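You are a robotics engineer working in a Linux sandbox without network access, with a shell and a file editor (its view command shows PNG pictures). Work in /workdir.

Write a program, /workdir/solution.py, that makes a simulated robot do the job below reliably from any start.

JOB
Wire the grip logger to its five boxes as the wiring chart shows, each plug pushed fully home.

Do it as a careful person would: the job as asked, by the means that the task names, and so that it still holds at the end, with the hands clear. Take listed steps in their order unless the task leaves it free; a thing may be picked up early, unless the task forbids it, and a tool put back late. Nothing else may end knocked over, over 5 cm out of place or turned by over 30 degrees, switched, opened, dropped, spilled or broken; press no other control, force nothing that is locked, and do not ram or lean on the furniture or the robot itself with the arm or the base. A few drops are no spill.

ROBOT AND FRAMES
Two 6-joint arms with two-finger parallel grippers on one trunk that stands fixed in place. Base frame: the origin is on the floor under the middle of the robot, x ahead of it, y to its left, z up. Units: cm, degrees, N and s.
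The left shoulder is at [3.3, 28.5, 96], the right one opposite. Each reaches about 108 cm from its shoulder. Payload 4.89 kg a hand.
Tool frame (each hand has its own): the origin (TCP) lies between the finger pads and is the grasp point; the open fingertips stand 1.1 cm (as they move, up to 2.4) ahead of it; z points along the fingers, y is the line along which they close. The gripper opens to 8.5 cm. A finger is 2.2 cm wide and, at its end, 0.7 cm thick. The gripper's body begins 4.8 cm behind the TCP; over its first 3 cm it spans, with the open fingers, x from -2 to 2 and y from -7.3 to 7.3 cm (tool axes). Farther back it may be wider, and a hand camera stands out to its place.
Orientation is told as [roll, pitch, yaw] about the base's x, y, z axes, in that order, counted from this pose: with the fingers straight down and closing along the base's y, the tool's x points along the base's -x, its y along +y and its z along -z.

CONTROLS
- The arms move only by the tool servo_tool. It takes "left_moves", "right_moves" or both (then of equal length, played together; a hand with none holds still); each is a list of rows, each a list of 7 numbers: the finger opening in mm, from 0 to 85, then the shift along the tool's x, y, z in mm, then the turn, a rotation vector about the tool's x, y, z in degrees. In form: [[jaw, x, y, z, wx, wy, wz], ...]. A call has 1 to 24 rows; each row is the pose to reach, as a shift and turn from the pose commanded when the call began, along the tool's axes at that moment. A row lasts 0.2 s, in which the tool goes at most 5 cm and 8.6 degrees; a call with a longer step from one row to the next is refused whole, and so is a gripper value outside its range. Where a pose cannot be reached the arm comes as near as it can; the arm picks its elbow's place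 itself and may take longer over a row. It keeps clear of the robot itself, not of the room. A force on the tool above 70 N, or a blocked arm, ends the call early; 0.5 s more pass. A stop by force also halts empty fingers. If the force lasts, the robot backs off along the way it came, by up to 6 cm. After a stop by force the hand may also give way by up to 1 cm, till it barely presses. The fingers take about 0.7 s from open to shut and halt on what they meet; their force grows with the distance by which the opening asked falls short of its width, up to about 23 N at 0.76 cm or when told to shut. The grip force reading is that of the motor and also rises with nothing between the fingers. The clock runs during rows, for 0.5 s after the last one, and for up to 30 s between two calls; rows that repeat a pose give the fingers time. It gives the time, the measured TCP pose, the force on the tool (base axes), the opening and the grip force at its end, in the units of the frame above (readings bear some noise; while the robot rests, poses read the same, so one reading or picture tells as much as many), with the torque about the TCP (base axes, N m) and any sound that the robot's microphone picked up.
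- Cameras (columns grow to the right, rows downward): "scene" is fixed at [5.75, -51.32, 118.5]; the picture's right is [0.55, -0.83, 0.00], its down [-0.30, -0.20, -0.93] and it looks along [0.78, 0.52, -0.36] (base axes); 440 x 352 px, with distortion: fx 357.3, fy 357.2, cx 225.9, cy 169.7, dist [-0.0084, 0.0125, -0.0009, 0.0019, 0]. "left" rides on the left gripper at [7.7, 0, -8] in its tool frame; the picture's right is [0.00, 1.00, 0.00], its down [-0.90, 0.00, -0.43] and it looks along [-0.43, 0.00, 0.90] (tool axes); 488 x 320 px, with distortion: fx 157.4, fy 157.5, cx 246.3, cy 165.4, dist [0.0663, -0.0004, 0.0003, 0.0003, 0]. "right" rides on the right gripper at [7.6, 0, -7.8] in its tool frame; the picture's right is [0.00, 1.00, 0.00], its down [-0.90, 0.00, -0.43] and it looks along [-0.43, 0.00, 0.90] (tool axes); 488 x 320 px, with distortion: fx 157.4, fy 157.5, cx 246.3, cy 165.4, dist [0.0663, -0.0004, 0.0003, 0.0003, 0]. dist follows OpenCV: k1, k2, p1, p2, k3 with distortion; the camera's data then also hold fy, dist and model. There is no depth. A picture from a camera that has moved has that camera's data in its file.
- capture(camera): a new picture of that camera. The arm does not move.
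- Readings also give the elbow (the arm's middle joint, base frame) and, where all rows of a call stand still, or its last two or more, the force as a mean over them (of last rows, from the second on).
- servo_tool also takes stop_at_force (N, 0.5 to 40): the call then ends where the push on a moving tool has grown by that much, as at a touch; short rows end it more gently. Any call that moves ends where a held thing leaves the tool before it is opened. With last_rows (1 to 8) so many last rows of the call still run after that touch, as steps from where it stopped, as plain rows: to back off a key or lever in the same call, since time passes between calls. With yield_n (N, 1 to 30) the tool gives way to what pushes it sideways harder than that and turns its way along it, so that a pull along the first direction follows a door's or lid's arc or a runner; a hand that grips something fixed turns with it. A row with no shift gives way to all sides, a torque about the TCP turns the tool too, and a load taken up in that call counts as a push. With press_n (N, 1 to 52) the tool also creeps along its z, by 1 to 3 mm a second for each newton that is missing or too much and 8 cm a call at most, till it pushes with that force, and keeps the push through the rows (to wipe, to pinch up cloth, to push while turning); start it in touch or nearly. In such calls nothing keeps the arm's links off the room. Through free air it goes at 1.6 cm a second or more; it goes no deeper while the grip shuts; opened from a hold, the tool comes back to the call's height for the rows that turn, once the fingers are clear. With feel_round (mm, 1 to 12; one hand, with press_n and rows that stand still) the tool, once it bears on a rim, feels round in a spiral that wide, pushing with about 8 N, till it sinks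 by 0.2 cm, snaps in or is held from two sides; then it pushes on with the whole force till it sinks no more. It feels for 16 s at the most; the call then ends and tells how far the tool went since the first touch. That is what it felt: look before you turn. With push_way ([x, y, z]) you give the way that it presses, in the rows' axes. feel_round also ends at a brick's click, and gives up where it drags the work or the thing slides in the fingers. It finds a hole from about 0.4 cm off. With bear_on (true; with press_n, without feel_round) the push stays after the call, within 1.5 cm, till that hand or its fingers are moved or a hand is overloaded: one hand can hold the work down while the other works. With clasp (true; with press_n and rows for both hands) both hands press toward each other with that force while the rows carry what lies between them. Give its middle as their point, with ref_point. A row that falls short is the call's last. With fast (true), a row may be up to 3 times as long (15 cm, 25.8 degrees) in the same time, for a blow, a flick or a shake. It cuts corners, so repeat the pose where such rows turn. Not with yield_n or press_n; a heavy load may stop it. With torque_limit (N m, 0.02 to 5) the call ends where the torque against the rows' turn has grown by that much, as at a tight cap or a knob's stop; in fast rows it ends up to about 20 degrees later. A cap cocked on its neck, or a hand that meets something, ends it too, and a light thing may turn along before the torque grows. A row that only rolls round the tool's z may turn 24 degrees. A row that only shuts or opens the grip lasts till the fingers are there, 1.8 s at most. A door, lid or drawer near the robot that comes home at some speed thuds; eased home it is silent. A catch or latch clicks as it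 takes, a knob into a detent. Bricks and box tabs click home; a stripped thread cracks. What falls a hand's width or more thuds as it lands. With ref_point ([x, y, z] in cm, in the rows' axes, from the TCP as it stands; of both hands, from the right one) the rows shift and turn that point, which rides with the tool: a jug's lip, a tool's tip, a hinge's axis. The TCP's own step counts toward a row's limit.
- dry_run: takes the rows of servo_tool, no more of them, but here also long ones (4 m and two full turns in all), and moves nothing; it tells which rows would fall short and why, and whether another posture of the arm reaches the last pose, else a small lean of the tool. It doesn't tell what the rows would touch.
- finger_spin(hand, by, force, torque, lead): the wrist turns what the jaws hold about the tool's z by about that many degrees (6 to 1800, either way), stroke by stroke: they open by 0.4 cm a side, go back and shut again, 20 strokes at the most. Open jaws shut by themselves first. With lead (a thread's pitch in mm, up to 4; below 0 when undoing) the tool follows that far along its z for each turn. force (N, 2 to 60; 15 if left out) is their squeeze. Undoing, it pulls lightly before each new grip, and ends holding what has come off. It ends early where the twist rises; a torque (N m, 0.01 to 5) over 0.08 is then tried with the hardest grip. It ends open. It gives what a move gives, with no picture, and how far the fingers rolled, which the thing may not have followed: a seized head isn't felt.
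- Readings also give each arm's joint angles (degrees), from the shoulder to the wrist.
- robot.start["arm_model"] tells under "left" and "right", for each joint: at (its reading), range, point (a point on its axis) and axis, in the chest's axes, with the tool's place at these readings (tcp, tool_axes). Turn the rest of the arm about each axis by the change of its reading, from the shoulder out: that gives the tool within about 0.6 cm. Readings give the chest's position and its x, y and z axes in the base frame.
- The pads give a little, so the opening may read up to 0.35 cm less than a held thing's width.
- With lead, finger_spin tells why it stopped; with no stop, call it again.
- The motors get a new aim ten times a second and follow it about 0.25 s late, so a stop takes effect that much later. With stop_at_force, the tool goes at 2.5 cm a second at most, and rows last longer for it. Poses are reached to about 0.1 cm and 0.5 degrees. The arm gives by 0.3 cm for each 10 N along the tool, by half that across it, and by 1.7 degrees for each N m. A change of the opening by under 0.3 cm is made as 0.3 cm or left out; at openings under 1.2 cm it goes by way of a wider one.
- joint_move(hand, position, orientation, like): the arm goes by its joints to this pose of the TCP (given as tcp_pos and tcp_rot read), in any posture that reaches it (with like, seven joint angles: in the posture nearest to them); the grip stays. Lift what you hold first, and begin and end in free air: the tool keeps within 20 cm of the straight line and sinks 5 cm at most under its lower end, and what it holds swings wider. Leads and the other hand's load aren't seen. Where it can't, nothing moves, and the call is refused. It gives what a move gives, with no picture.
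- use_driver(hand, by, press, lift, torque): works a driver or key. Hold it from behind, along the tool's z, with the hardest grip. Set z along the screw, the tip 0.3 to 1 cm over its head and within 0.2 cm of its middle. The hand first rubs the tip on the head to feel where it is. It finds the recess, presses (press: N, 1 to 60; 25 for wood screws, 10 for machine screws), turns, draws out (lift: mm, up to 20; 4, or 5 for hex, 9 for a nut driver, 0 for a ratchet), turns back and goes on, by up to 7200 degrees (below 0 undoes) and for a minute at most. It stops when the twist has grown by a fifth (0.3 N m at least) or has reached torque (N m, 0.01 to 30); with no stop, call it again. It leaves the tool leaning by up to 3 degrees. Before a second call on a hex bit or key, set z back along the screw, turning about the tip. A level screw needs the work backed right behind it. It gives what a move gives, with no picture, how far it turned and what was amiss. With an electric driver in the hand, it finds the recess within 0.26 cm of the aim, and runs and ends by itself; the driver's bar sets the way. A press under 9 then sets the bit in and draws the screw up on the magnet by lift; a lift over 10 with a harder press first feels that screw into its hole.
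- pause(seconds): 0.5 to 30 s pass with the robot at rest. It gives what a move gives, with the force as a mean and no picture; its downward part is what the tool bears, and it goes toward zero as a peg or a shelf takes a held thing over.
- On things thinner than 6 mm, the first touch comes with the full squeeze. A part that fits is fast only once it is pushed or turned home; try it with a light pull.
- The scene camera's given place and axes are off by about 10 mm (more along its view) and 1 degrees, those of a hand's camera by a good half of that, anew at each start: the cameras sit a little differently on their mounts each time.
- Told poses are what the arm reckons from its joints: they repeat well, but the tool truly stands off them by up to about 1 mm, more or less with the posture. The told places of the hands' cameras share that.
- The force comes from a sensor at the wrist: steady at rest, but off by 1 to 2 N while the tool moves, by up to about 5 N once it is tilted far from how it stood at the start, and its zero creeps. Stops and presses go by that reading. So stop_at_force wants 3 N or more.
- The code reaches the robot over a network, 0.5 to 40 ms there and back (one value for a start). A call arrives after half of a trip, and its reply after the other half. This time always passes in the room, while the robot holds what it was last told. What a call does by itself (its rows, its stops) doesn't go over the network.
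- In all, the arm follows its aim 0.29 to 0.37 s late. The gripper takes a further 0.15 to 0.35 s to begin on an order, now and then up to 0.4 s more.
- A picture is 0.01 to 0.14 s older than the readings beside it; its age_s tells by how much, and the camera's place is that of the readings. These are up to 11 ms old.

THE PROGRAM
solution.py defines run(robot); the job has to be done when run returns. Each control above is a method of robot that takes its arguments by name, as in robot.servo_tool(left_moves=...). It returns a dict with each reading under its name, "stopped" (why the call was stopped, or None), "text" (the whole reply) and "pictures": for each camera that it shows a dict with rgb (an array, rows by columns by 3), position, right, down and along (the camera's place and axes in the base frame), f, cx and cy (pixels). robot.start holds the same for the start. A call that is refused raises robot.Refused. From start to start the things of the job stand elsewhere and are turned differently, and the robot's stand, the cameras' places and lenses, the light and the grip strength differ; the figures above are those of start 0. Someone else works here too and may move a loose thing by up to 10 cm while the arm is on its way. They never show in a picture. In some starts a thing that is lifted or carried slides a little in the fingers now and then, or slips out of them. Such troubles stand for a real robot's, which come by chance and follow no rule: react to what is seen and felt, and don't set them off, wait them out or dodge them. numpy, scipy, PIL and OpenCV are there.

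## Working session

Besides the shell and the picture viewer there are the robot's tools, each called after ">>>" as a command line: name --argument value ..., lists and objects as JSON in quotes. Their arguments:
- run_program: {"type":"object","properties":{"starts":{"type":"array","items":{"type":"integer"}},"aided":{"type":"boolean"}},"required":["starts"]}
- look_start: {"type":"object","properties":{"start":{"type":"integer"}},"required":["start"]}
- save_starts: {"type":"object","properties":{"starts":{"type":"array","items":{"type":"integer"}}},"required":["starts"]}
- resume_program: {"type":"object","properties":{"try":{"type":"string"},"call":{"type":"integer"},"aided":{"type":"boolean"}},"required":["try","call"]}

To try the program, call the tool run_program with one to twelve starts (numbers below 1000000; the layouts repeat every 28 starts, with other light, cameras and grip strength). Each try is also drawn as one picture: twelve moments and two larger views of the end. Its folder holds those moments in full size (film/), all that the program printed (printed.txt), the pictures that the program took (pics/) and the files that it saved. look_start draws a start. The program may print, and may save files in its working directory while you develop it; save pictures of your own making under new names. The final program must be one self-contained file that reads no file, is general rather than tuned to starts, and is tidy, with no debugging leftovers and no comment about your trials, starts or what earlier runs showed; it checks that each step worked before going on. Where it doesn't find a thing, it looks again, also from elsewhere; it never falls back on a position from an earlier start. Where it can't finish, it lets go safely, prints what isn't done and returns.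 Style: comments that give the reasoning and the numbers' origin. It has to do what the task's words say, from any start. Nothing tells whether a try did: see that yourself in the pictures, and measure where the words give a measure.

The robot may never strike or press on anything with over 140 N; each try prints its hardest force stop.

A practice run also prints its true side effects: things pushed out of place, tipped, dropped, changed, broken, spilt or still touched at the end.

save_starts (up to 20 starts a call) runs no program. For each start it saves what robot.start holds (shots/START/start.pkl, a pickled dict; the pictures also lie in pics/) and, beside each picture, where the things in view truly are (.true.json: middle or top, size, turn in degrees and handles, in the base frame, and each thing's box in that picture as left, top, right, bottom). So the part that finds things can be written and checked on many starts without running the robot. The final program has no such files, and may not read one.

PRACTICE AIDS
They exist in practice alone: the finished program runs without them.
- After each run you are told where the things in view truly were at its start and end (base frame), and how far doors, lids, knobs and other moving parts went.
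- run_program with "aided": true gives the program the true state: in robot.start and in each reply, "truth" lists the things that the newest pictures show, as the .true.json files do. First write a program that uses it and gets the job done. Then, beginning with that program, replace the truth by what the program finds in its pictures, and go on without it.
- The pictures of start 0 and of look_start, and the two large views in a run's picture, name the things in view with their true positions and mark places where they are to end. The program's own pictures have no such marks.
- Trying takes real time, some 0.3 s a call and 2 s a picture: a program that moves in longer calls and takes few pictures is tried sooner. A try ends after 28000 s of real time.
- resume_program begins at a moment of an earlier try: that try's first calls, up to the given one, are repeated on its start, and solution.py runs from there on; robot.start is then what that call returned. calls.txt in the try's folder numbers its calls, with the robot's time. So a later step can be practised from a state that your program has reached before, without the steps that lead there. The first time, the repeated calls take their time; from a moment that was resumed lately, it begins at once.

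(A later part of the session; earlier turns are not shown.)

```bash
cd /workdir && cat src/10_head.py src/30_plugs.py
```

```text
"""Wire the grip logger to its five boxes.

The hand cameras first survey the row of sockets from several sides, which also shows how each
camera really sits on its mount. Then plug after plug is found on the bench, taken from above
with the camera over its cord, turned towards its socket, pushed home and checked.

Units are cm, degrees and N, in the base frame unless a comment says otherwise.
"""
import functools
import itertools
import math
from dataclasses import dataclass, replace

import cv2
import numpy as np
from scipy import ndimage
from scipy.optimize import least_squares
from scipy.spatial.transform import Rotation

UP = np.array([0.0, 0.0, 1.0])
HANDS = ("left", "right")


# ------------------------------------------------------------------ the things on the bench
# Sizes were measured in rectified pictures of the hand cameras.

@dataclass(frozen=True)
class Shape:
    """A kind of plug: a box-shaped body with a pin in front, and the hole that takes it."""
    length: float
    width: float
    height: float
    pin: float
    pin_width: float
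    pin_height: float
    round: bool

    def rolled(self):
        return replace(self, width=self.height, height=self.width,
                       pin_width=self.pin_height, pin_height=self.pin_width)


JACK = Shape(3.0, 1.5, 1.5, 3.0, 0.64, 0.64, True)
PLUGS = {
    "black": Shape(2.6, 1.3, 1.3, 0.95, 0.55, 0.55, True),
    "red": JACK,
    "yellow": JACK,
    "white": Shape(2.6, 1.7, 1.1, 0.9, 1.2, 0.45, False),
    "green": Shape(2.6, 1.5, 1.3, 1.3, 1.17, 0.8, False),
}
RELIEF = 1.2          # length of the cone between a plug's body and its cord
CORD_RADIUS = 0.23

# The wiring chart: each socket with the lead that it takes, and its place along the row,
# counted to the left from the logger's middle socket.
CHART = (
    ("SUPPLY", "black", 31.5), ("LEFT FINGER", "red", 19.5),
    ("POWER", "black", 8.8), ("CH A", "red", 4.4), ("CH B", "yellow", 0.0),
    ("VIDEO", "white", -4.4), ("NET", "green", -8.8),
    ("RIGHT FINGER", "yellow", -18.5), ("CAMERA", "white", -28.5), ("NETWORK", "green", -38.5),
)
# Each housing: the socket in the middle of its front, how far behind that socket it begins,
# and its width, depth and height. The last two are the camera box's lens and the room in
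# which the chart stands.
HOUSINGS = (
    ("SUPPLY", 0.0, 7.4, 8.4, 7.4), ("LEFT FINGER", 0.0, 7.0, 7.0, 7.2),
    ("CH B", 0.0, 23.0, 9.0, 8.4), ("RIGHT FINGER", 0.0, 7.0, 7.0, 7.2),
    ("CAMERA", 0.0, 6.0, 6.0, 7.4), ("NETWORK", 0.0, 7.0, 8.0, 7.4),
    ("CAMERA", 3.0, 2.8, 3.2, 9.8), ("VIDEO", 11.5, 60.0, 20.0, 30.0),
)
BENCH_Z = 74.0
SOCKET_Z = BENCH_Z + 3.6
ROW_X = 86.5          # where the search for the row's front begins
BENCH_DEPTH = 25.6    # from the row's front to the bench's near edge
BENCH_HALF = 66.0     # the bench reaches at least this far to each side of the logger


def heading(yaw):
    """The level unit vector that points along this yaw."""
    return np.array([math.cos(math.radians(yaw)), math.sin(math.radians(yaw)), 0.0])


def wrap(angle):
    return (angle + 180.0) % 360.0 - 180.0


def frame(yaw, pitch=0.0):
    """Columns: ahead (raised by pitch), to the left, and up."""
    ahead, left = heading(yaw), heading(yaw + 90.0)
    c, s = math.cos(math.radians(pitch)), math.sin(math.radians(pitch))
    return np.column_stack([c * ahead + s * UP, left, c * UP - s * ahead])


def ramp(value, low, high):
    """0 at low, 1 at high, straight in between."""
    return np.clip((value - low) / (high - low), 0.0, 1.0)


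@dataclass(eq=False)
class Socket:
    name: str
    lead: str
    place: np.ndarray     # the middle of the hole's mouth
    side: float           # 1 for the left one of its lead's two sockets, -1 for the right one
    filled: bool = False
    failures: int = 0     # attempts to fill it that came to nothing
    spots: tuple = ()     # where its plug has been laid down on the way

    @property
    def shape(self):
        return PLUGS[self.lead]


class Row:
    """The ten sockets and the housings that carry them. All face the same way."""

    def __init__(self, places, yaw=0.0):
        self.yaw = yaw
        self.axes = frame(yaw)
        self.inward = self.axes[:, 0]
        self.sockets = []
        for (name, lead, _), place in zip(CHART, places):
            self.sockets.append(Socket(name, lead, place, -1.0 if any(s.lead == lead for s in self.sockets) else 1.0))
        by_name = {s.name: s.place for s in self.sockets}
        self.middle = by_name["CH B"]
        self.housings = []    # the lowest and the highest corner of each, in the row's axes
        for name, behind, width, depth, height in HOUSINGS:
            x, y, _ = by_name[name] @ self.axes
            self.housings.append((np.array([x + behind, y - width / 2, BENCH_Z]),
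                                  np.array([x + behind + depth, y + width / 2, BENCH_Z + height])))

    def depth(self, points):
        """How far points lie behind the row's front (negative: before it)."""
        return (points - self.middle) @ self.inward

    def clearance(self, points):
        """Distance of each point from the nearest housing or seated plug, with what is under that."""
        blocks = list(self.housings)
        for socket in self.sockets:
            if socket.filled:
                shape, (x, y, z) = socket.shape, socket.place @ self.axes
                blocks.append((np.array([x - shape.length - RELIEF, y - shape.width / 2, BENCH_Z]),
                               np.array([x, y + shape.width / 2, z + shape.height / 2])))
        local = points @ self.axes
        return np.min([np.linalg.norm(np.maximum(np.maximum(low - local, local - high), 0.0), axis=-1)
                       for low, high in blocks], axis=0)

# ------------------------------------------------------------------ finding the plugs

PLAN_STEP = 0.1
PLAN_Z = BENCH_Z + 0.5    # between the middle of a lying cord and that of a lying plug
TEMPLATE = 36             # cells to each side of a plug's middle
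EDGE = 0.03               # by which a body's round edges make its outline smaller
BOX_CORNERS = np.array([[x, y, z] for z in (0.5, -0.5) for x in (-0.5, 0.5) for y in (-0.5, 0.5)])


@dataclass(eq=False)
class Plug:
    lead: str
    centre: np.ndarray    # of the body
    yaw: float            # the way that the pin points
    on_side: bool = False
    pitch: float = 0.0    # how far the pin points upwards
    match: float = 1.0

    @property
    def shape(self):
        return PLUGS[self.lead].rolled() if self.on_side else PLUGS[self.lead]

    @property
    def axes(self):
        return frame(self.yaw, self.pitch)

    def overlaps(self, other):
        """Whether the other one's middle is so near that two bodies couldn't lie there."""
        along, across, _ = (other.centre - self.centre) @ self.axes
        return abs(along) < self.shape.length and abs(across) < 1.2

    def parts(self):
        axes = self.axes
        return [self.centre + part @ axes.T for part in plug_parts(self.shape)]


def lying_plug(lead, xy, yaw, on_side=False, pitch=0.0, lift=0.0):
    """A plug whose lowest stiff part touches the bench, or lies so far above it."""
    plug = Plug(lead, np.array([xy[0], xy[1], 0.0]), wrap(yaw), on_side, pitch)
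    body, relief, _, pin = plug.parts()
    plug.centre[2] = BENCH_Z + lift - min(body[:, 2].min() - EDGE, relief[:, 2].min(), pin[:, 2].min())
    return plug


def seated_plug(socket, row, gap=0.0):
    """The plug as it sits in its socket, with a gap between its body and the plate."""
    return Plug(socket.lead, socket.place - (socket.shape.length / 2 + gap) * row.inward, row.yaw)


@functools.cache
def plug_parts(shape):
    """Corners of the body (its top first), the relief, the cord's beginning and the pin."""
    def ring(x, radius):
        return [(x, radius * math.cos(a), radius * math.sin(a)) for a in np.arange(8) * math.pi / 4]

    rear, front = -shape.length / 2, shape.length / 2
    body = BOX_CORNERS * (np.array([shape.length, shape.width, shape.height]) - 2 * EDGE)
    relief = ring(rear, 0.43) + ring(rear - RELIEF, 0.29)
    cord = ring(rear - RELIEF, CORD_RADIUS) + ring(rear - RELIEF - 0.8, CORD_RADIUS)
    if shape.round:
        pin = ring(front, shape.pin_width / 2) + ring(front + shape.pin, shape.pin_width / 2)
    else:
        pin = BOX_CORNERS * (shape.pin, shape.pin_width, shape.pin_height) + (front + shape.pin / 2, 0, 0)
    return [np.array(part) for part in (body, relief, cord, pin)]


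def outside_by(corners, points):
    """How far 2-D points lie outside the convex hull of the corners (negative: inside)."""
    hull = corners[cv2.convexHull(corners.astype(np.float32), returnPoints=False).ravel()]
    sides = np.roll(hull, -1, axis=0) - hull
    normals = sides[:, ::-1] * (1, -1) / np.maximum(np.linalg.norm(sides, axis=1), 1e-9)[:, None]
    return (points @ normals.T - (hull * normals).sum(1)).max(-1)


def disc(diameter):
    return cv2.getStructuringElement(cv2.MORPH_ELLIPSE, (round(diameter / PLAN_STEP) | 1,) * 2)


def lead_colours(tint):
    """How much of each lead's colour (0 to 1) there is in colours given relative to the bench's.

    Each ramp's middle lies half way between the grey bench and the lead, so that an edge is
    found in the same place in a sharp picture and in a soft one.
    """
    red, green, blue = np.moveaxis(tint, -1, 0)
    light = tint.mean(-1)
    scale = np.maximum(light, 0.5)
    plain = 1.0 - ramp((tint.max(-1) - tint.min(-1)) / scale, 0.25, 0.45)
    black = ramp(light, 0.82, 0.33) * plain
    # The lamps' sheen makes a black plug's top as light as a shadow, but its edges stay dark.
    sheen = np.minimum(cv2.morphologyEx(black, cv2.MORPH_CLOSE, disc(1.3)), ramp(light, 0.84, 0.72) * plain)
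    return {
        "red": ramp((red - 1.8 * green + 0.8 * blue) / scale, 0.15, 0.9) * (red > green),
        "yellow": ramp((green - blue) / scale, 0.15, 0.65) * ramp((red - green) / scale, -0.15, 0.0),
        "green": ramp((green - red) / scale, 0.1, 0.46) * ramp((green - blue) / scale, 0.0, 0.15),
        "black": np.maximum(black, 0.7 * sheen),
        "white": ramp(light, 1.06, 1.3) * plain,
    }


class Plan:
    """A view redrawn on the bench top, with the colour of each lead marked in it."""

    def __init__(self, view, row):
        self.view = view
        self.corner = np.array([row.middle[0] - BENCH_DEPTH, view.eye[1] - 34.0, PLAN_Z])
        self.grid = plane_grid(self.corner, heading(0.0), heading(90.0), 350, 680, PLAN_STEP)
        colours, shown = view.sample(self.grid)
        on_bench = view.eye + (self.grid - view.eye) * (BENCH_Z - view.eye[2]) / (PLAN_Z - view.eye[2])
        shown &= (row.depth(on_bench) > -BENCH_DEPTH + 0.3) & (np.abs(on_bench[..., 1] - row.middle[1]) < BENCH_HALF)
        housings = [((low + high) / 2 + BOX_CORNERS * (high - low)) @ row.axes.T for low, high in row.housings]
        shown &= ~self.covered_by(housings, 0.3)
        # Flatter than about 25 degrees a plug is a few pixels long and hides what lies behind it.
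        self.shown = shown & (self.slant(self.grid[..., :2]) < 2.1)
        self.tint = (colours / self.bench_colours(colours)).astype(np.float32)
        self.colours = {lead: c * self.shown for lead, c in lead_colours(self.tint).items()}
        self.unseated = self.shown & ~self.covered_by(
            [part for socket in row.sockets if socket.filled for part in seated_plug(socket, row).parts()], 0.3)

    def bench_colours(self, colours):
        """The bare bench's colour at each place, so that soft shadows and the cast drop out."""
        usual = np.median(colours[self.shown], axis=0) if self.shown.any() else np.ones(3)
        usual = np.maximum(usual, 1.0)

        def spread(bare, spot, fallback):
            bare = cv2.erode((bare & self.shown).astype(np.float32), disc(spot))
            both = np.dstack([colours * bare[..., None], bare])
            small = cv2.GaussianBlur(cv2.resize(both, None, fx=0.2, fy=0.2, interpolation=cv2.INTER_AREA), (0, 0), 2.6)
            both = cv2.resize(small, bare.shape[::-1])
            return np.maximum((both[..., :3] + 0.003 * fallback) / (both[..., 3:] + 0.003), 1.0)

        # First from even grey areas that are wider than any plug, then from all that looks like those.
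        tint = cv2.GaussianBlur(colours / usual, (0, 0), 1.5)
        light = tint.mean(-1)
        even = cv2.morphologyEx(light, cv2.MORPH_GRADIENT, disc(0.5)) < 0.1 * light
        local = spread(even & (light > 0.55) & (np.ptp(tint, axis=-1) < 0.15), 1.5, usual)
        tint = colours / local
        return spread((np.abs(tint.mean(-1) - 0.95) < 0.17) & (np.ptp(tint, axis=-1) < 0.15), 0.3, local)

    def cast(self, points):
        """Where points appear in the plan (x, y), as seen from the camera."""
        eye = self.view.eye
        return eye[:2] + (points[..., :2] - eye[:2]) * (PLAN_Z - eye[2]) / np.minimum(points[..., 2:] - eye[2], -1.0)

    def cells(self, xy):
        return (xy - self.corner[:2]) / PLAN_STEP

    def covered_by(self, solids, margin):
        """The cells that convex solids, given by their corners, hide from the camera."""
        mask = np.zeros(self.grid.shape[:2], np.uint8)
        for part in solids:
            cells = np.round(self.cells(self.cast(part))).astype(np.int32)
            cv2.fillConvexPoly(mask, cv2.convexHull(cells), 1)
        return cv2.dilate(mask, disc(2 * margin)) > 0

    def window(self, xy, reach):
        column, line = np.round(self.cells(xy)).astype(int)
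        n = int(reach / PLAN_STEP)
        return (slice(max(line - n, 0), max(line + n + 1, 0)),
                slice(max(column - n, 0), max(column + n + 1, 0)))

    def slant(self, xy):
        return np.linalg.norm(xy - self.view.eye[:2], axis=-1) / (self.view.eye[2] - PLAN_Z)

    def shows(self, xy):
        """Whether a plug at this place would be in plain sight."""
        shown = self.unseated[self.window(xy, 1.5)]
        return shown.size > 600 and shown.mean() > 0.9 and self.slant(xy) < 1.0

    def surely(self, lead):
        """Where a lead is beyond doubt. Only the cores of black cords are darker than any shadow."""
        return ramp(self.colours[lead], *((0.72, 0.85) if lead == "black" else (0.4, 0.7)))

    def clutter(self, points, plug):
        """How much of any lead, the plug apart, there is at points of the bench; NaN where unseen."""
        parts = plug.parts()
        clutter = np.max([self.surely(lead) for lead in PLUGS], axis=0) * ~self.covered_by(parts, 0.2)
        # Where the plug's top lacks its colour, a cord lies over it. Sheen alone does that to a black one.
        top = cv2.erode(self.covered_by([parts[0][:4]], 0.0).astype(np.uint8), disc(0.6)) > 0
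        if plug.lead == "black":
            clutter[top] = np.max([self.surely(lead)[top] for lead in PLUGS if lead != "black"], axis=0)
        elif top.any():
            own = np.median(self.tint[top], axis=0)
            clutter[top] = ramp(np.linalg.norm(self.tint[top] - own, axis=1) / np.linalg.norm(own), 0.22, 0.4)
        clutter[~self.shown] = np.nan
        column, line = np.moveaxis(self.cells(points[..., :2]), -1, 0)
        return ndimage.map_coordinates(clutter, [line, column], order=0, cval=np.nan)

    def evidence(self, lead, shown):
        """A lead's colour, with 0.5 wherever another lead or something else is in the way."""
        colour = self.colours[lead]
        others = np.max([c for other, c in self.colours.items() if other not in (lead, "black")], axis=0)
        hidden = np.maximum(cv2.dilate(others, disc(0.3)), ~shown)
        evidence = np.maximum(colour * shown, 0.5 * hidden)
        if lead == "black":
            # Shadows are black too, but have no chrome pin that shines out of them.
            grey = self.tint.min(-1)
            shine = ramp(cv2.morphologyEx(grey, cv2.MORPH_TOPHAT, disc(0.9)), 0.1, 0.45) * ramp(grey, 0.75, 0.95)
            evidence = evidence - 1.5 * shine * shown
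        return evidence.astype(np.float32)

    def template(self, plug):
        """Weights round a plug's place that sum its evidence to about 1 where it truly is.

        They ask for a filled body in a bare rim, the tail behind it and none of its colour in front.
        """
        middle = self.corner[:2] + np.round(self.cells(self.cast(plug.centre))) * PLAN_STEP
        offsets = np.moveaxis(np.mgrid[-TEMPLATE:TEMPLATE + 1, -TEMPLATE:TEMPLATE + 1][::-1], 0, -1)
        points = middle + PLAN_STEP * offsets
        corners = [self.cast(part) for part in plug.parts()]
        body, relief, cord, pin = (outside_by(part, points) for part in corners)
        # The sides of a white plug are as grey as the bench, and its pin may be as white as its top.
        white = plug.lead == "white"
        lit = outside_by(corners[0][:4], points) if white else body
        tail = np.minimum(relief, cord)

        def inside(distance, by=0.0):
            return ramp(distance + by, 0.08, -0.08)

        def outside(distance, by):
            return ramp(distance - by, -0.08, 0.08)

        ahead = (points - self.cast(plug.centre)) @ heading(plug.yaw)[:2] - plug.shape.length / 2
        regions = (
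            (1.0, inside(lit)), (0.3, inside(lit) * outside(lit, -0.3)), (0.35, inside(tail) * outside(body, 0.1)),
            (-0.55, outside(body, 0.05) * inside(body, -0.45) * outside(tail, 0.1) * outside(pin, 0.05)),
            (-0.2 * (not white), inside(pin) * outside(body, 0.1)),
            (-0.2 * white, outside(pin, 0.1) * inside(pin, -0.5) * (ahead > plug.shape.pin)))
        return sum(weight * region / max(region.sum(), 1.0) for weight, region in regions).astype(np.float32)

    def scores(self, plug, evidence, reach):
        """How well the plug fits the evidence when it is shifted by up to so many cells."""
        middle = np.round(self.cells(self.cast(plug.centre)))
        patch = cv2.getRectSubPix(evidence, (2 * (TEMPLATE + reach) + 1,) * 2, tuple(map(float, middle)))
        return cv2.matchTemplate(patch, self.template(plug), cv2.TM_CCORR) - 0.55

    def find_plugs(self, lead):
        """The loose plugs of this colour that lie in sight, best match first."""
        evidence = self.evidence(lead, self.unseated)
        fitter = Fitter({self: evidence})
        # A bar of 2.4 by 1.1 cm fits into any body, but not into cords, which are 0.5 cm thick.
        y, x = np.mgrid[-7:8, -7:8] * 2 * PLAN_STEP
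        scores = []
        for c, s, _ in map(heading, range(0, 180, 15)):
            bar = ramp(np.abs(c * x + s * y), 1.3, 1.1) * ramp(np.abs(c * y - s * x), 0.65, 0.45)
            scores.append(cv2.filter2D(evidence[::2, ::2], -1, bar / bar.sum(), borderType=cv2.BORDER_CONSTANT))
        thick, plugs = cv2.GaussianBlur(np.max(scores, axis=0), (0, 0), 1.0), []
        for _ in range(6):
            line, column = np.unravel_index(thick.argmax(), thick.shape)
            if thick[line, column] < 0.55:
                break
            cv2.circle(thick, (int(column), int(line)), 10, 0.0, -1)
            guess = lying_plug(lead, self.grid[2 * line, 2 * column], 0.0)
            guess = fitter.best(turned(guess, *range(0, 360, 18)), 15)
            plugs.append(fitter.best(turned(fitter.either_way(guess), -4, -2, 0, 2, 4), 3))
        found = []
        for plug in sorted(plugs, key=lambda p: -p.match):
            if plug.match > 0.45 and not any(better.overlaps(plug) for better in found):
                found.append(plug)
        return found

    def cord_pieces(self, lead):
        """Places and yaws where the lead's cord runs straight, with room for a finger on each side."""
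        own, anything = self.surely(lead), np.max([self.surely(other) for other in PLUGS], axis=0)
        y, x = np.mgrid[-20:21, -20:21] * PLAN_STEP
        yaws, scores = range(0, 180, 15), []
        for c, s, _ in map(heading, yaws):
            pads, across = np.abs(c * x + s * y) < 1.2, np.abs(c * y - s * x)
            core, sides = 1.0 * pads * (across < 0.15), 1.0 * pads * (across > 0.6) * (across < 1.6)
            scores.append(cv2.filter2D(own, -1, core / core.sum()) - 4.0 * cv2.filter2D(anything, -1, sides / sides.sum()))
        best, pieces = np.max(scores, axis=0) * self.unseated, []
        while best.max() > 0.55:
            line, column = np.unravel_index(best.argmax(), best.shape)
            cv2.circle(best, (int(column), int(line)), 15, 0.0, -1)
            pieces.append((self.grid[line, column], yaws[np.argmax([score[line, column] for score in scores])]))
        return pieces

    def gap(self, socket, row):
        """How far the plug in a socket stands out from where it is home; None if none shows there."""
        plug = Fitter({self: self.evidence(socket.lead, self.shown)}).slide(seated_plug(socket, row, 1.0), 18)
        # The housing's edge hides the body's front, which moves the best fit back by 0.15 cm.
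        short, aside, _ = (seated_plug(socket, row, 0.15).centre - plug.centre) @ row.axes
        self.last = plug.match, short, aside  #D
        return short if plug.match > 0.2 and abs(aside) < 0.4 and short > -0.45 else None


def turned(plug, *angles):
    return [replace(plug, yaw=wrap(plug.yaw + angle)) for angle in angles]


class Fitter:
    """Fits a plug's outline to the evidence of its lead in one plan or in several."""

    def __init__(self, evidence):
        self.evidence = evidence      # for each plan

    def slide(self, plug, reach):
        """The plug, shifted by up to so many cells to where it fits best."""
        score = np.mean([plan.scores(plug, seen, reach) for plan, seen in self.evidence.items()], axis=0)
        weight = np.maximum(score - score.max() + 0.02, 0.0)
        shift = (np.array(ndimage.center_of_mass(weight))[::-1] - reach) * PLAN_STEP
        eye_z = np.mean([plan.view.eye[2] for plan in self.evidence])
        shift *= (eye_z - plug.centre[2]) / (eye_z - PLAN_Z)
        return replace(plug, centre=plug.centre + (*shift, 0.0), match=float(score.max()))

    def best(self, plugs, reach):
        """The one that fits best; few plugs lie on their side, so that needs a clear lead."""
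        return max((self.slide(plug, reach) for plug in plugs), key=lambda p: p.match - 0.05 * p.on_side)

    def either_way(self, guess):
        """The best plug along the guess's line: either way round and, where that shows, flat or on its side."""
        ways = [lying_plug(guess.lead, guess.centre, guess.yaw + angle, on_side)
                for angle in (-7, 0, 7, 173, 180, 187) for on_side in {False, guess.lead == "white"}]
        return self.best(ways, 9)

    def measure(self, guess):
        """The plug as it truly lies. Cords may hold up its tail, its nose or both, which takes views from both sides."""
        def fit(plug, pitches, lifts, angles, reach):
            options = {self.best([lying_plug(plug.lead, plug.centre, plug.yaw + angle, plug.on_side, pitch, lift)
                                  for angle in angles], reach): lift for pitch in pitches for lift in lifts}
            # Most plugs lie flat, so anything else has to fit clearly better.
            return max(options.items(), key=lambda o: o[0].match - 0.002 * abs(o[0].pitch) - 0.06 * o[1])

        plug, lift = fit(self.either_way(guess), range(-20, 13, 4), (0.0, 0.4), (-4, 0, 4), 5)
        plug, lift = fit(plug, [plug.pitch], np.arange(0.0, 1.0, 0.15), (-2, 0, 2), 3)
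        plug, lift = fit(plug, plug.pitch + np.arange(-4, 5, 2), {max(lift - 0.15, 0.0), lift, lift + 0.15}, (-1, 1), 3)
        self.last = lift  #D
        return plug
```

```bash
cd /workdir && cat src/40_arms.py src/50_grasps.py
```

```text
# ------------------------------------------------------------------ the arms

# From robot.start["arm_model"]: the foot of the left arm's first axis, the hand's offset from the
# plane of the arm, the link between the wrist's joints, and the TCP's distance from the last one.
SHOULDER = np.array([6.0, 42.0, 96.0])
ARM_OFFSET, WRIST_LINK, HAND_LENGTH = 13.3, 10.0, 24.2
SPAN_LIMIT = 80.0     # upper arm and forearm measure 81.7, and shouldn't be stretched straight
SPIN_LIMIT = 173.5    # the last joint stops at 175
CAMERA_AT = np.array([7.65, 0.0, -7.9])
ROW_STEP, ROW_TURN = 4.5, 8.2    # a little under what servo_tool allows in a row
ROWS_PER_CALL = 21    # keeps the turn of a call under 180 degrees


@dataclass(frozen=True)
class Pose:
    """A pose of the tool, counted from fingers that point straight down."""
    place: np.ndarray
    yaw: float            # from the camera towards the fingers; not wrapped, as the wrist's turns count
    tilt: float = 0.0     # how far the fingers lean that way
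    roll: float = 0.0     # how far they lean to the left of it

    @property
    def angles(self):
        return np.array([self.yaw, self.tilt, self.roll])

    @property
    def axes(self):
        c, s = math.cos(math.radians(self.roll)), math.sin(math.radians(self.roll))
        return frame(self.yaw, self.tilt) @ np.array([[-1.0, 0.0, 0.0], [0.0, c, s], [0.0, s, -c]])

    def moved(self, shift):
        return replace(self, place=self.place + shift)

    def at_height(self, z):
        return self.moved(UP * (z - self.place[2]))


def camera_pose(eye, yaw, tilt):
    """The pose that puts the hand's camera at a place."""
    pose = Pose(np.array(eye, float), yaw, tilt)
    return pose.moved(-pose.axes @ CAMERA_AT)


def side_of(hand):
    return 1.0 if hand == "left" else -1.0


def posture(hand, pose):
    """The angle of the last joint, not wrapped, and the span from the shoulder to the wrist."""
    axes = pose.axes
    wrist = pose.place - HAND_LENGTH * axes[:, 2] - SHOULDER * (1.0, side_of(hand), 1.0)
    aside = math.asin(min(ARM_OFFSET / math.hypot(*wrist[:2]), 1.0))
    plane = math.degrees(math.atan2(wrist[1], wrist[0]) + side_of(hand) * aside)
    link = np.cross(axes[:, 2], heading(plane + 90.0))
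    link /= np.linalg.norm(link)
    end = wrist - WRIST_LINK * link
    spin = math.degrees(math.atan2(-link @ axes[:, 1], -link @ axes[:, 0]))
    rough = pose.yaw - plane
    return rough + wrap(spin - rough), math.hypot(end @ heading(plane), end[2])


def within_spin(hand, pose):
    """The pose, turned back as far as the last joint needs it."""
    for _ in range(2):
        spin = posture(hand, pose)[0]
        pose = replace(pose, yaw=pose.yaw - spin + np.clip(spin, -SPIN_LIMIT, SPIN_LIMIT))
    return pose


def unwound(hand, pose):
    """The same pose, with its yaw counted the way that the last joint can turn."""
    return replace(pose, yaw=pose.yaw - 360.0 * round(posture(hand, pose)[0] / 360.0))


def in_reach(hand, *poses):
    return all(abs(spin) < SPIN_LIMIT + 0.3 and span < SPAN_LIMIT
               for spin, span in (posture(hand, pose) for pose in poses))


@functools.cache
def gripper_points(opening):
    """Points along the edges of the gripper and its camera, in the tool's axes."""
    tip, half = fingertip(opening), opening / 2
    finger = [(1.1, 0.0, tip), (1.1, half + 0.7, tip), (1.3, half + 1.8, 0.0), (1.7, half + 3.4, -2.0),
              (2.0, 6.8, -4.8), (2.0, 7.3, -7.8)]
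    middle = [(1.1, half, tip), (1.7, half, -2.0), (2.0, 0.0, -4.8), (4.0, 0.0, -6.5)]
    camera = [(4.0, 2.1, -9.0), (9.6, 2.1, -7.1), (9.6, 0.0, -7.1), (11.0, 0.0, -10.0), (11.0, 2.1, -10.0)]
    bracket = [(-3.0, 2.0, -7.5), (-6.5, 2.0, -7.5), (-6.5, 0.0, -7.5)]
    mirrored = [[(-x, y, z) for x, y, z in edge] for edge in (finger, middle)]
    points = np.vstack([np.linspace(a, b, 5) for edge in [finger, middle, camera, bracket] + mirrored
                        for a, b in zip(edge, edge[1:])])
    return np.vstack([points, points * (1.0, -1.0, 1.0)])


class Rig:
    """Moves the hands through poses of the base frame, and takes pictures."""

    def __init__(self, robot):
        self.robot = robot
        self.reading = robot.start
        self.jaws = {hand: min(self.width(hand), 8.5) for hand in HANDS}
        self.mounts = {hand: np.zeros(6) for hand in HANDS}

    def width(self, hand):
        return self.reading[hand + "_width"]

    def force(self, hand):
        return np.array(self.reading[hand + "_contact_force"], float)

    def tool(self, hand):
        """The TCP and the tool's axes as they read."""
        turn = Rotation.from_euler("xyz", self.reading[hand + "_tcp_rot"], degrees=True)
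        return np.array(self.reading[hand + "_tcp_pos"], float), turn.as_matrix() * (-1.0, 1.0, -1.0)

    def pose(self, hand):
        roll, pitch, yaw = self.reading[hand + "_tcp_rot"]
        return unwound(hand, Pose(self.tool(hand)[0], yaw, -pitch, roll))

    def look(self, hand):
        picture = self.robot.capture(camera=hand)["pictures"][hand]
        return View(hand, picture, *self.tool(hand), self.width(hand), self.mounts[hand])

    def servo(self, rows, **options):
        """rows: for each hand, shifts (cm) and turns in its tool's axes. True if nothing stopped them."""
        moves = {hand + "_moves": [[10.0 * self.jaws[hand], *map(float, 10.0 * shift), *map(float, turn)]
                                   for shift, turn in rows[hand]] for hand in rows}
        try:
            self.reading = self.robot.servo_tool(**moves, **options)
        except self.robot.Refused:
            note("REFUSED")  #D
            return False
        return not self.reading["stopped"]

    @staticmethod
    def between(hand, path, step):
        """Poses, one row apart, along straight lines from the path's first pose through the others."""
        poses = [path[0]]
        for goal in path[1:]:
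            start = poses[-1]
            shift, turn = goal.place - start.place, goal.angles - start.angles
            # The joint's limit may hold the yaw back on the way, so the rows keep some room for it.
            count = max(math.ceil(np.linalg.norm(shift) / step),
                        math.ceil((np.linalg.norm(turn) + 0.4 * abs(turn[2]) + 1.0) / ROW_TURN))
            poses += [within_spin(hand, Pose(start.place + k * shift, *(start.angles + k * turn)))
                      for k in np.arange(1, count + 1) / count]
        return poses[1:]

    def follow(self, paths, step=ROW_STEP, **options):
        """Move hands together, each through its poses. True if they arrived."""
        steps = {hand: self.between(hand, [self.pose(hand), *path], step) for hand, path in paths.items()}
        count = max(map(len, steps.values()))
        steps = {hand: poses + poses[-1:] * (count - len(poses)) for hand, poses in steps.items()}
        for first in range(0, count, ROWS_PER_CALL):
            rows = {}
            for hand, poses in steps.items():
                tcp, axes = self.tool(hand)
                if first and not self.is_at(hand, poses[first - 1], 1.0):
                    return False
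                # A further call repeats the last pose, in case the hand hasn't quite got there.
                rows[hand] = [((pose.place - tcp) @ axes,
                               Rotation.from_matrix(axes.T @ pose.axes).as_rotvec(degrees=True))
                              for pose in poses[max(first - 1, 0):first + ROWS_PER_CALL]]
            if not self.servo(rows, **options):
                return False
        return all(self.is_at(hand, poses[-1], 0.6) for hand, poses in steps.items())

    def move(self, hand, *path, **options):
        return self.follow({hand: path}, **options)

    def is_at(self, hand, pose, slack):
        return np.linalg.norm(self.tool(hand)[0] - pose.place) < slack

    def nudge(self, hand, shift, count=1, **options):
        """Shift the hand's aim in so many rows. Unlike move, this adds to a push that is under way."""
        local = shift @ self.tool(hand)[1]
        return self.servo({hand: [(local * k / count, np.zeros(3)) for k in range(1, count + 1)]}, **options)

    def set_jaws(self, hand, opening):
        """Open or shut the fingers where they stand, and tell their width then."""
        self.jaws[hand] = opening
        self.nudge(hand, np.zeros(3), 3)
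        return self.width(hand)

# ------------------------------------------------------------------ planning a grasp

TRAVEL_Z = BENCH_Z + 14.0     # of the TCP: the fingertips then clear the highest housing by 1.8 cm
CARRY_Z = BENCH_Z + 9.5       # before the row: clear of seated plugs, yet little cord is lifted
SHIFT_Z = BENCH_Z + 6.0       # over the open bench; the less cord is lifted, the flatter it lies again
DRAW = 2.5            # how far a plug is drawn forwards as it is laid down, to take up its cord's slack
SETBACK = 1.9         # from a body's front to the pads' middle; the gripper's links reach 1.6 ahead
PAD_HALF = 1.1
STANDOFF = 0.8        # between a pin and the plate while the plug comes down before its socket
SIDE_ROOM = 0.55      # between each open finger and the body
# A slight lean keeps the gripper's links off the housing; more of it lengthens the arm's reach.
TILTS = (6.0, 0.0, 12.0, 18.0, 24.0, -8.0)


@dataclass(eq=False)
class Grasp:
    hand: str
    plug: Plug
    along: float          # the pads' middle, ahead of the body's
    backwards: bool       # the camera is over the pin, which serves only to lay the plug elsewhere
    pose: Pose
    offset: np.ndarray    # from the TCP to the body's middle, in the plug's axes
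    cost: float
    lean: float           # the hand's tilt while the plug is level
    askew: float          # by how much the closing pads have to turn the plug
    back_out: float = 0.0     # how far the plug is first drawn back, from under a cord

    @property
    def on_body(self):
        return on_body(self.plug, self.along)

    @property
    def opening(self):
        return PLUGS[self.plug.lead].width + 2 * SIDE_ROOM + PAD_HALF * math.tan(math.radians(self.askew))

    def carrying(self, plug, near_yaw=0.0):
        """The pose, within half a turn of a yaw, that brings the held plug to where the given level one is."""
        yaw = near_yaw + wrap(plug.yaw + 180.0 * self.backwards - near_yaw)
        return Pose(plug.centre - plug.axes @ self.offset, yaw, self.lean)

    def drawn_from(self, pose):
        """Where the plug is carried to, so as to be drawn from there to rest at that pose."""
        return pose.moved(-DRAW * heading(pose.yaw + 180.0 * self.backwards))

    def can_rest(self, pose, row):
        poses = pose, self.drawn_from(pose)
        return (in_reach(self.hand, pose.at_height(TRAVEL_Z), *poses)
                and all(has_room(p, self.opening, row) for p in poses))

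    def before(self, socket, row):
        return self.carrying(seated_plug(socket, row, socket.shape.pin + STANDOFF))

    def serves(self, socket, row):
        """Whether this grasp can put the plug into the socket."""
        return (self.along == pushing_grip(socket.shape) and not self.backwards and not self.plug.on_side
                and self.lean >= 0.0 and in_reach(self.hand, self.before(socket, row).at_height(CARRY_Z),
                                                  self.carrying(seated_plug(socket, row, -1.0))))

    def turns_outward(self, socket):
        """Whether the wrist turns the plug towards the socket the way that the cord likes."""
        return socket.side * self.pose.yaw > -90.0


def pushing_grip(shape):
    return shape.length / 2 - SETBACK


def on_body(plug, along):
    return abs(along) < plug.shape.length / 2 + PAD_HALF


def outward_yaw(yaw, socket):
    """A plug's yaw, counted so that turning it to 0 swings the pin away from the lead's other socket.

    Turned that way, the cord ends as a plain bow. The other way puts a loop or a twist into it.
    """
    return 90.0 * socket.side + wrap(yaw - 90.0 * socket.side)


def has_room(pose, opening, row, margin=0.3):
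    """Whether the gripper stays off housings and seated plugs. It comes and goes straight from above."""
    points = np.vstack([gripper_points(opening), gripper_points(0.5)])
    return row.clearance(pose.place + points @ pose.axes.T).min() > margin


def grasps_of(plug, row, along, tip_height=0.25):
    """All ways to pinch the plug from above at that place, with the fingertips at least so far off the bench."""
    grip = plug.centre + plug.axes[:, 0] * along
    lowest = max(BENCH_Z + tip_height, (grip[2] - plug.shape.height / 2 + 0.25) * on_body(plug, along))
    for hand, backwards, lean in itertools.product(HANDS, (False, True), TILTS):
        wanted = Pose(grip, plug.yaw + 180.0 * backwards, lean + plug.pitch * (-1.0 if backwards else 1.0))
        tilt = math.radians(wanted.tilt)
        back = (grip[2] - lowest - PAD_HALF * abs(math.sin(tilt))) / math.cos(tilt) - fingertip(plug.shape.width)
        wanted = unwound(hand, wanted.moved(back * wanted.axes[:, 2]))
        offset = (plug.centre - wanted.place) @ plug.axes
        # Where the wrist can't turn far enough, either way, the closing pads turn the plug the last degrees.
        for yaw in (wanted.yaw, wanted.yaw - math.copysign(360.0, wanted.yaw)):
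            pose = within_spin(hand, replace(wanted, yaw=yaw))
            askew = abs(pose.yaw - yaw)
            cost = 0.5 * TILTS.index(lean) + 0.3 * askew - 0.05 * side_of(hand) * (plug.centre[1] - row.middle[1])
            grasp = Grasp(hand, plug, along, backwards, pose, offset, cost, lean, askew)
            if askew < 16.0 and in_reach(hand, pose, pose.at_height(TRAVEL_Z)) and has_room(pose, grasp.opening, row):
                yield grasp


def rectangle(alongs, acrosses):
    """Points 1 mm apart in a plug's axes."""
    return np.array([(x, y, 0.0) for x in np.arange(*alongs, 0.1) for y in np.arange(*acrosses, 0.1)])


class Planner:
    """Finds how to take a plug for a socket, among the cords that the latest plans show."""

    def __init__(self, row, plans, plug, socket, partner):
        self.row, self.plans, self.plug, self.socket, self.partner = row, plans, plug, socket, partner

    def clutter(self, points):
        clutter = np.full(points.shape[:-1], np.nan)
        for plan in self.plans:
            newer = plan.clutter(points, self.plug)
            clutter = np.where(np.isnan(newer), clutter, newer)
        return np.nan_to_num(clutter, nan=0.1)

    def grips(self):
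        """Places along the plug, each with a fingertip height and costs for the cords at the fingers and ahead."""
        plug, shape = self.plug, self.plug.shape
        half, side = shape.length / 2, shape.width / 2
        area = rectangle((-6.0, 5.5), (-2.45, 2.5))
        x, y = area[:, 0], np.abs(area[:, 1])
        clutter = self.clutter(plug.centre + area @ frame(plug.yaw).T) * PLAN_STEP ** 2
        grips = [(pushing_grip(shape), 0.0), (0.5, 1.0), (half, 2.0), (-half - 0.3, 3.0), (-half - 1.5, 4.0)]
        for along, cost in grips + [(half + 1.4, 3.0)] * (shape is JACK):
            pads = np.abs(x - along) < PAD_HALF + 0.15
            beside = [clutter[pads & (y > 0.45) & (y < side + 0.7) & (way * area[:, 1] > 0)].sum() for way in (1, -1)]
            under = clutter[pads & (y < side + 1.5)].sum()
            # A cord on both sides or on top crosses the plug. Between the fingers it would be caught,
            # and ahead of them it would be carried off.
            before = (x > along + PAD_HALF) & (x < half + shape.pin) & (y < side + 0.6)
            top = (np.abs(x) < half) & (y < side - 0.2)
            caught = min(beside) + clutter[top & (np.abs(x - along) < PAD_HALF + 0.3)].sum()
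            ahead = min(clutter[before & (way * area[:, 1] > 0.7)].sum() for way in (1, -1)) + clutter[top & before].sum()
            # One on the bench can be left under the fingertips, if the thing to be taken stands higher.
            if on_body(plug, along):
                yield along, 0.55 if under > 0.08 else 0.25, cost + 45.0 * caught + 2.0 * under, 25.0 * ahead
            else:
                yield along, 0.12, cost + 45.0 * caught + 8.0 * under, 25.0 * ahead

    def spots(self):
        """Free places to lay the plug, best first, each with its outward yaw."""
        plug, socket, row = self.plug, self.socket, self.row
        now = outward_yaw(plug.yaw, socket)
        places = [plug.centre + DRAW * heading(plug.yaw)] + [plug.centre + row.axes @ (-depth - row.depth(plug.centre), aside, 0.0)
                                                              for depth in (9.5, 12.0, 14.5, 17.0, 19.5) for aside in range(-24, 25, 3)]
        yaws = [now] + [socket.side * yaw for yaw in (0.0, 45.0, 90.0, 115.0, 140.0)]
        options = [(place, yaw) for place in places for yaw in yaws if -21.0 < row.depth(place) < -9.0]
        area = rectangle((-3.5, plug.shape.length / 2 + plug.shape.pin), (-2.6, 2.7))[::7]
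        clutter = self.clutter(np.array([place + area @ frame(yaw).T for place, yaw in options])).mean(1)
        costs = []
        for (place, yaw), mess in zip(options, clutter):
            shift = place - plug.centre
            # A plug that is moved backwards, or towards its partner, may end up on its own cord.
            cost = 100.0 * mess + 0.1 * np.linalg.norm(shift) + 0.3 * max(DRAW - shift @ heading(yaw), 0.0)
            cost += abs(yaw - now) / 60.0 + 0.05 * np.linalg.norm(socket.place - place)
            # Where it was laid before, it hasn't stayed or couldn't be taken.
            cost += sum(max(8.0 - np.linalg.norm((place - old)[:2]), 0.0) for old in socket.spots)
            if self.partner is not None:
                span = np.linalg.norm(place - self.partner)
                cost += 0.2 * max(16.0 - span, 0.0) + 1.0 * max(span - 33.0, 0.0)
            costs.append(cost)
        return [(lying_plug(plug.lead, options[i][0], options[i][1]), options[i][1]) for i in np.argsort(costs)]

    @functools.cache
    def can_be_taken(self, spot):
        """Whether a plug laid here serves the socket, even if its cord swings it back a good way."""
        swung = replace(spot, yaw=spot.yaw + 25.0 * self.socket.side)
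        return all(any(grasp.serves(self.socket, self.row) and grasp.turns_outward(self.socket) and grasp.askew < 8.0
                       for grasp in grasps_of(plug, self.row, pushing_grip(plug.shape))) for plug in (spot, swung))

    def resting_pose(self, grasp, hand_yaw, spots):
        """The pose in which a hand that now has this yaw lays the plug on the best spot that it can."""
        now = outward_yaw(hand_yaw + 180.0 * grasp.backwards, self.socket)
        for spot, yaw in spots[:150]:
            pose = grasp.carrying(lying_plug(spot.lead, spot.centre, spot.yaw, grasp.plug.on_side), hand_yaw + yaw - now)
            if grasp.can_rest(pose, self.row) and self.can_be_taken(spot):
                return pose
        return None

    def grasp(self, failed):
        """The best grasp. One that doesn't serve the socket can at least lay the plug where another will."""
        plug, socket, row = self.plug, self.socket, self.row
        options, spots = [], None
        # Once laying it elsewhere hasn't helped, a twist in the cord or a doubtful grip is the lesser evil.
        detour = 7.0 + 5.0 * len(socket.spots) ** 2
        for along, tip_height, cost, ahead in self.grips():
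            # What spoilt a grasp here is likely to spoil one whose pads cover much the same place.
            cost += 12.0 * sum(ramp(abs(f.along - along), 2 * PAD_HALF, 0.0) for f in failed
                               if np.linalg.norm(f.plug.centre - plug.centre) < 1.5)
            note_grip(along, cost, tip_height, ahead)  #D
            for grasp in grasps_of(plug, row, along, tip_height):
                back_out = plug.shape.length / 2 + plug.shape.pin - along + 0.5
                if ahead > 3.0 and has_room(grasp.pose.moved(-back_out * heading(plug.yaw)), grasp.opening, row):
                    grasp.back_out = back_out
                way = 10.0 * (not grasp.turns_outward(socket)) if grasp.serves(socket, row) else detour
                options.append((cost + grasp.cost + way + ahead * (0.25 if grasp.back_out else 1.0), grasp))
        for _, grasp in sorted(options, key=lambda option: option[0]):
            if grasp.serves(socket, row):
                return grasp
            spots = spots or self.spots()
            if self.resting_pose(grasp, grasp.pose.yaw, spots):
                return grasp
        return None
```

```bash
cd /workdir && sed -n 1,260p src/60_job.py
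```

```text
# ------------------------------------------------------------------ handling a plug

STIFFNESS = 31.0      # N per cm by which the arm gives under a push on a plug
PUSH = 24.0           # the stiffest plug goes home with about 18; from about 28 it slides in the pads
SNAG = 14.0           # a dragged lead pulls with 1 or 2 N; much more means that a cord has caught
ROLL = 50.0           # a flat plug that stands on its side tips over from 41 degrees


class Hold:
    """One grasp, from closing the fingers to letting go."""

    def __init__(self, rig, row, grasp):
        self.rig, self.row, self.grasp, self.hand = rig, row, grasp, grasp.hand
        self.width = None       # of what the fingers have shut on
        self.unloaded = None    # the force as it reads before a push

    def take(self):
        """Come down and pinch. True if the fingers hold something of the expected width."""
        rig, hand, grasp = self.rig, self.hand, self.grasp
        arrived = (rig.move(hand, grasp.pose.moved(4.0 * UP))
                   and rig.move(hand, grasp.pose, step=0.5, stop_at_force=12.0))
        note_hand(rig, hand, "down")  #D
        if arrived:
            self.width = rig.set_jaws(hand, 0.0)
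            note_hand(rig, hand, "shut", look=True)  #D
            grasp.offset[2] += grasp.pose.place[2] - rig.tool(hand)[0][2]
            if (self.is_square() or self.is_on_side()) if grasp.on_body else 0.15 < self.width < 1.0:
                return True
        self.let_go(max(grasp.opening, rig.width(hand) + 0.5))
        return False

    def is_square(self):
        """Whether the pads lie on the body's two sides; a cord caught with it adds 0.15 cm and more."""
        return abs(self.width - PLUGS[self.grasp.plug.lead].width) < 0.1

    def is_on_side(self):
        return not self.is_square() and abs(self.width - PLUGS[self.grasp.plug.lead].height) < 0.1

    def holds(self):
        return self.rig.jaws[self.hand] == 0.0 and self.rig.width(self.hand) > self.width - 0.15

    def let_go(self, opening):
        rig, hand = self.rig, self.hand
        rig.set_jaws(hand, opening)
        pose = rig.pose(hand)
        clear = pose.moved(-3.0 * pose.axes[:, 2])
        rig.move(hand, clear, replace(clear.at_height(TRAVEL_Z), roll=0.0), step=3.0)

    def carry(self, goal, height):
        """Lift the plug and bring it to 2.5 cm over a pose. True if it is still held.

        If something holds it back, it is returned to where it lay: there the cords are slack.
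        """
        rig, hand, row = self.rig, self.hand, self.row
        start = rig.pose(hand)
        path = [start.moved(0.4 * UP)]
        if self.grasp.back_out:
            path.append(path[-1].moved(-self.grasp.back_out * heading(self.grasp.plug.yaw)))
            self.grasp.back_out = 0.0
        # Nearer to the row than 6.5 cm, a plug could rise into a seated one or swing into a housing.
        grip = path[-1].place + fingertip(self.width) * start.axes[:, 2]
        if row.depth(grip) > -6.5:
            path.append(path[-1].moved((2.0 * (len(path) > 1)) * UP))
            path.append(path[-1].moved(-(row.depth(grip) + 6.5) * row.inward))
        across = [path[-1].at_height(height), goal.at_height(height)]
        if not all(has_room(pose, self.width, row) for pose in Rig.between(hand, across, 3.0)):
            across = [pose.at_height(TRAVEL_Z) for pose in across]
        arrived = rig.move(hand, *path, *across, goal.moved(2.5 * UP), step=2.0, stop_at_force=SNAG)
        note_hand(rig, hand, "carried")  #D
        if not arrived and self.holds():
            note_hand(rig, hand, "SNAGGED", look=True)  #D
            if rig.move(hand, path[-1].at_height(rig.pose(hand).place[2]), *path[::-1], step=2.0, stop_at_force=SNAG):
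                rig.move(hand, start, step=0.4, stop_at_force=6.0)
        if not (arrived and self.holds()):
            self.let_go(self.grasp.opening)
        return self.holds()

    def lay_down(self, pose, roll=0.0):
        """Lay the plug on the bench; with a roll, so that it tips over as the fingers open. True if it got there."""
        rig, hand, grasp = self.rig, self.hand, self.grasp
        if roll:
            body = pose.axes.T @ frame(pose.yaw + 180.0 * grasp.backwards) @ grasp.offset
            rolled = within_spin(hand, replace(pose, roll=roll))
            rolled = rolled.moved((pose.axes - rolled.axes) @ body)
            lowest = (rolled.place + gripper_points(grasp.opening) @ rolled.axes.T)[:, 2].min()
            pose = rolled.moved((BENCH_Z + 0.1 - lowest) * UP)
        note("lay", pose.place, round(pose.yaw), roll)  #D
        if not self.carry(grasp.drawn_from(pose), CARRY_Z if roll else SHIFT_Z):
            return False
        rig.move(hand, pose.moved(0.6 * UP), pose, step=0.4, stop_at_force=6.0)
        note_hand(rig, hand, "laid", look=True)  #D
        self.let_go(grasp.opening)
        return True

    def short_of(self, socket):
        home = self.grasp.carrying(seated_plug(socket, self.row))
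        return (home.place - self.rig.tool(self.hand)[0]) @ self.row.inward

    def pushing(self):
        return (self.unloaded - self.rig.force(self.hand)) @ self.row.inward

    def aim_for(self, force):
        """Shift the hand's aim by as much as gives that push if the plug stays where it is."""
        shift = (force - self.pushing()) / STIFFNESS
        self.rig.nudge(self.hand, shift * self.row.inward, math.ceil(abs(shift) / 0.35) or 1)

    def push(self, socket):
        for _ in range(9):
            if self.pushing() > PUSH - 2.5 or self.short_of(socket) < -0.5 or not self.holds():
                break
            self.aim_for(PUSH)
        note("    push", round(self.short_of(socket), 2), round(self.pushing(), 1), self.rig.width(self.hand))  #D

    def is_fast(self):
        """Whether the plug withstands a light pull. Some come out with 3 N, so the pull begins from rest."""
        self.aim_for(3.0)
        self.aim_for(-4.0)
        note("    pull", 0, round(self.pushing(), 1))  #D
        return self.holds() and self.pushing() < -1.7

    def feel_for_hole(self):
        rig, hand = self.rig, self.hand
        way = [float(part) for part in self.row.inward @ rig.tool(hand)[1]]
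        rig.servo({hand: [(np.zeros(3), np.zeros(3))] * 2}, press_n=12.0, feel_round=5.0, push_way=way)
        note_hand(rig, hand, "FEEL", look=True)  #D

    def enter(self, socket):
        """Push the plug, which is at the hole or in it, in. True if it is so deep that it would stay by itself."""
        self.unloaded = self.rig.force(self.hand)
        self.push(socket)
        # On the hole's rim even the shortest pin stops 0.5 cm short, with the pads' give.
        arrived = abs(self.short_of(socket)) < 0.25
        if not self.is_fast():
            if not self.holds():
                return False
            self.feel_for_hole()
            self.push(socket)
            if not (self.is_fast() or arrived):
                return False
        self.push(socket)
        return self.holds() and self.short_of(socket) < 0.5 * socket.shape.pin + 0.05

    def seat(self, socket):
        """Push the plug, which is in its hole, fully home and let go. False if it didn't stay there."""
        rig, hand = self.rig, self.hand
        for _ in range(3):
            # A plug that sits askew in the pads jams before it is home; let go, it lines up with the hole.
            self.aim_for(1.0)
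            rig.set_jaws(hand, self.width + 0.5)
            if self.short_of(socket) < -0.3:    # it has slid back in the pads
                rig.nudge(hand, self.short_of(socket) * self.row.inward)
            rig.set_jaws(hand, 0.0)
            if not self.holds():
                note("FELL")  #D
                break
            self.push(socket)
            if abs(self.short_of(socket)) < 0.4:
                break
        stayed = self.holds()
        if stayed:
            self.aim_for(3.0)
        self.let_go(self.width + 1.0)
        return stayed

    def insert(self, socket):
        """True if the plug is home. If it didn't go in, the hand still holds it before the socket."""
        rig, hand = self.rig, self.hand
        before = self.grasp.before(socket, self.row)
        if not (self.carry(before, CARRY_Z) and rig.move(hand, before, step=0.5, stop_at_force=10.0)):
            return False
        note_hand(rig, hand, "before", look=True)  #D
        if self.enter(socket):
            return self.seat(socket)
        note_hand(rig, hand, "BLOCKED", look=True)  #D
        rig.move(hand, before, step=0.5)
        return False


# ------------------------------------------------------------------ the job

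ASIDE = 14.0          # of a view from beside a plug, which then sees it 33 degrees from above
OVERVIEW_X, OVERVIEW_Z = -18.0, BENCH_Z + 25.0    # of the camera; x counts from the row's front
PARKED = {hand: Pose(np.array([52.0, 45.0 * side_of(hand), 100.0]), 0.0) for hand in HANDS}
# For each hand, the views that fix the sockets: the camera's place from the logger's middle socket
# (ahead, to the left, up), then yaw and tilt. The wide angles between them give the depth.
SURVEY = {
    "left": (((-18.5, 33.0, 12.5), -35.0, 38.0), ((-19.0, 21.0, 9.0), 0.0, 42.0),
             ((-18.5, 9.0, 12.5), 30.0, 38.0), ((-14.5, 16.0, 19.5), 0.0, 10.0)),
    "right": (((-18.5, -12.0, 12.5), -35.0, 38.0), ((-19.0, -23.0, 9.0), 0.0, 42.0),
              ((-18.5, -35.0, 12.5), 35.0, 38.0), ((-14.5, -22.0, 19.5), 0.0, 10.0)),
}
SWEEP = {"left": (8.0, 32.0), "right": (-16.0, -40.0)}    # overviews, along the row
# A lead that is done hangs over the bench between its sockets, so those leads come first whose
# plugs lie under another's span.
ORDER = ("green", "yellow", "white", "black", "red")


class Job:
    def __init__(self, robot):
        self.rig = Rig(robot)
        self.row = None
        self.loose = {lead: [] for lead in PLUGS}     # the plugs last seen lying on the bench
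        self.plans = []       # made since the last time that anything was touched
        self.failed = []      # grasps that came to nothing
        self.hand = "right"   # the one that is over the bench

    # ---- looking

    def look_with_both(self, poses):
        self.rig.jaws = dict.fromkeys(HANDS, 8.5)
        self.rig.follow({hand: [pose] for hand, pose in poses.items()})
        return [self.rig.look(hand) for hand in poses]

    def overview(self, y, x=OVERVIEW_X):
        return camera_pose((self.row.middle[0] + x, y, OVERVIEW_Z), 0.0, 5.0)

    def sweep(self):
        return [view for ys in zip(SWEEP["left"], SWEEP["right"]) for view in self.look_with_both(
            {hand: self.overview(self.row.middle[1] + y) for hand, y in zip(HANDS, ys)})]

    def survey(self):
        """Find the sockets and correct the cameras' mounts. True if that worked."""
        views = []
        for aside, back in ((20.0, 0.0), (32.0, 3.0), (14.0, 5.0)):
            views += self.look_with_both({
                hand: camera_pose((ROW_X - 20.0 - back, aside * side_of(hand) - 4.0, BENCH_Z + 17.0), 0.0, 32.0)
                for hand in HANDS})
            self.row = find_row(views)
            if self.row:
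                break
        else:
            return False
        for stops in zip(SURVEY["left"], SURVEY["right"]):
            views += self.look_with_both({hand: camera_pose(self.row.middle + eye, yaw, tilt)
                                          for hand, (eye, yaw, tilt) in zip(HANDS, stops)})
        overviews = self.sweep()
        self.row, self.rig.mounts, agreeing = adjust(views + overviews, self.row)
        note("survey", self.row.middle, self.row.yaw, self.rig.mounts, agreeing)  #D
        for view in overviews:
            self.take_stock(Plan(view, self.row), *PLUGS)
        return min(agreeing.values()) >= 10

    def open_sockets(self, lead):
        return [s for s in self.row.sockets if s.lead == lead and not s.filled]

    def take_stock(self, plan, *leads):
        """Bring the lists of loose plugs up to date with what a plan shows."""
        self.plans = self.plans[-3:] + [plan]
        for lead in leads:
            found = [plug for plug in plan.find_plugs(lead) if plan.slant(plug.centre[:2]) < 1.3]
            for plug in found:
                misses = sum(np.linalg.norm(f.plug.centre - plug.centre) < 1.5 for f in self.failed)
                plug.match -= 0.1 * plan.slant(plug.centre[:2]) + 0.06 * misses
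            found += [old for old in self.loose[lead] if not plan.shows(old.centre[:2])
                      and all(np.linalg.norm(plug.centre - old.centre) > 2.5 for plug in found)]
            self.loose[lead] = sorted(found, key=lambda p: -p.match)[:len(self.open_sockets(lead))]
        note_plugs(self, plan.view, leads)  #D

    def bring(self, hand, pose):
```

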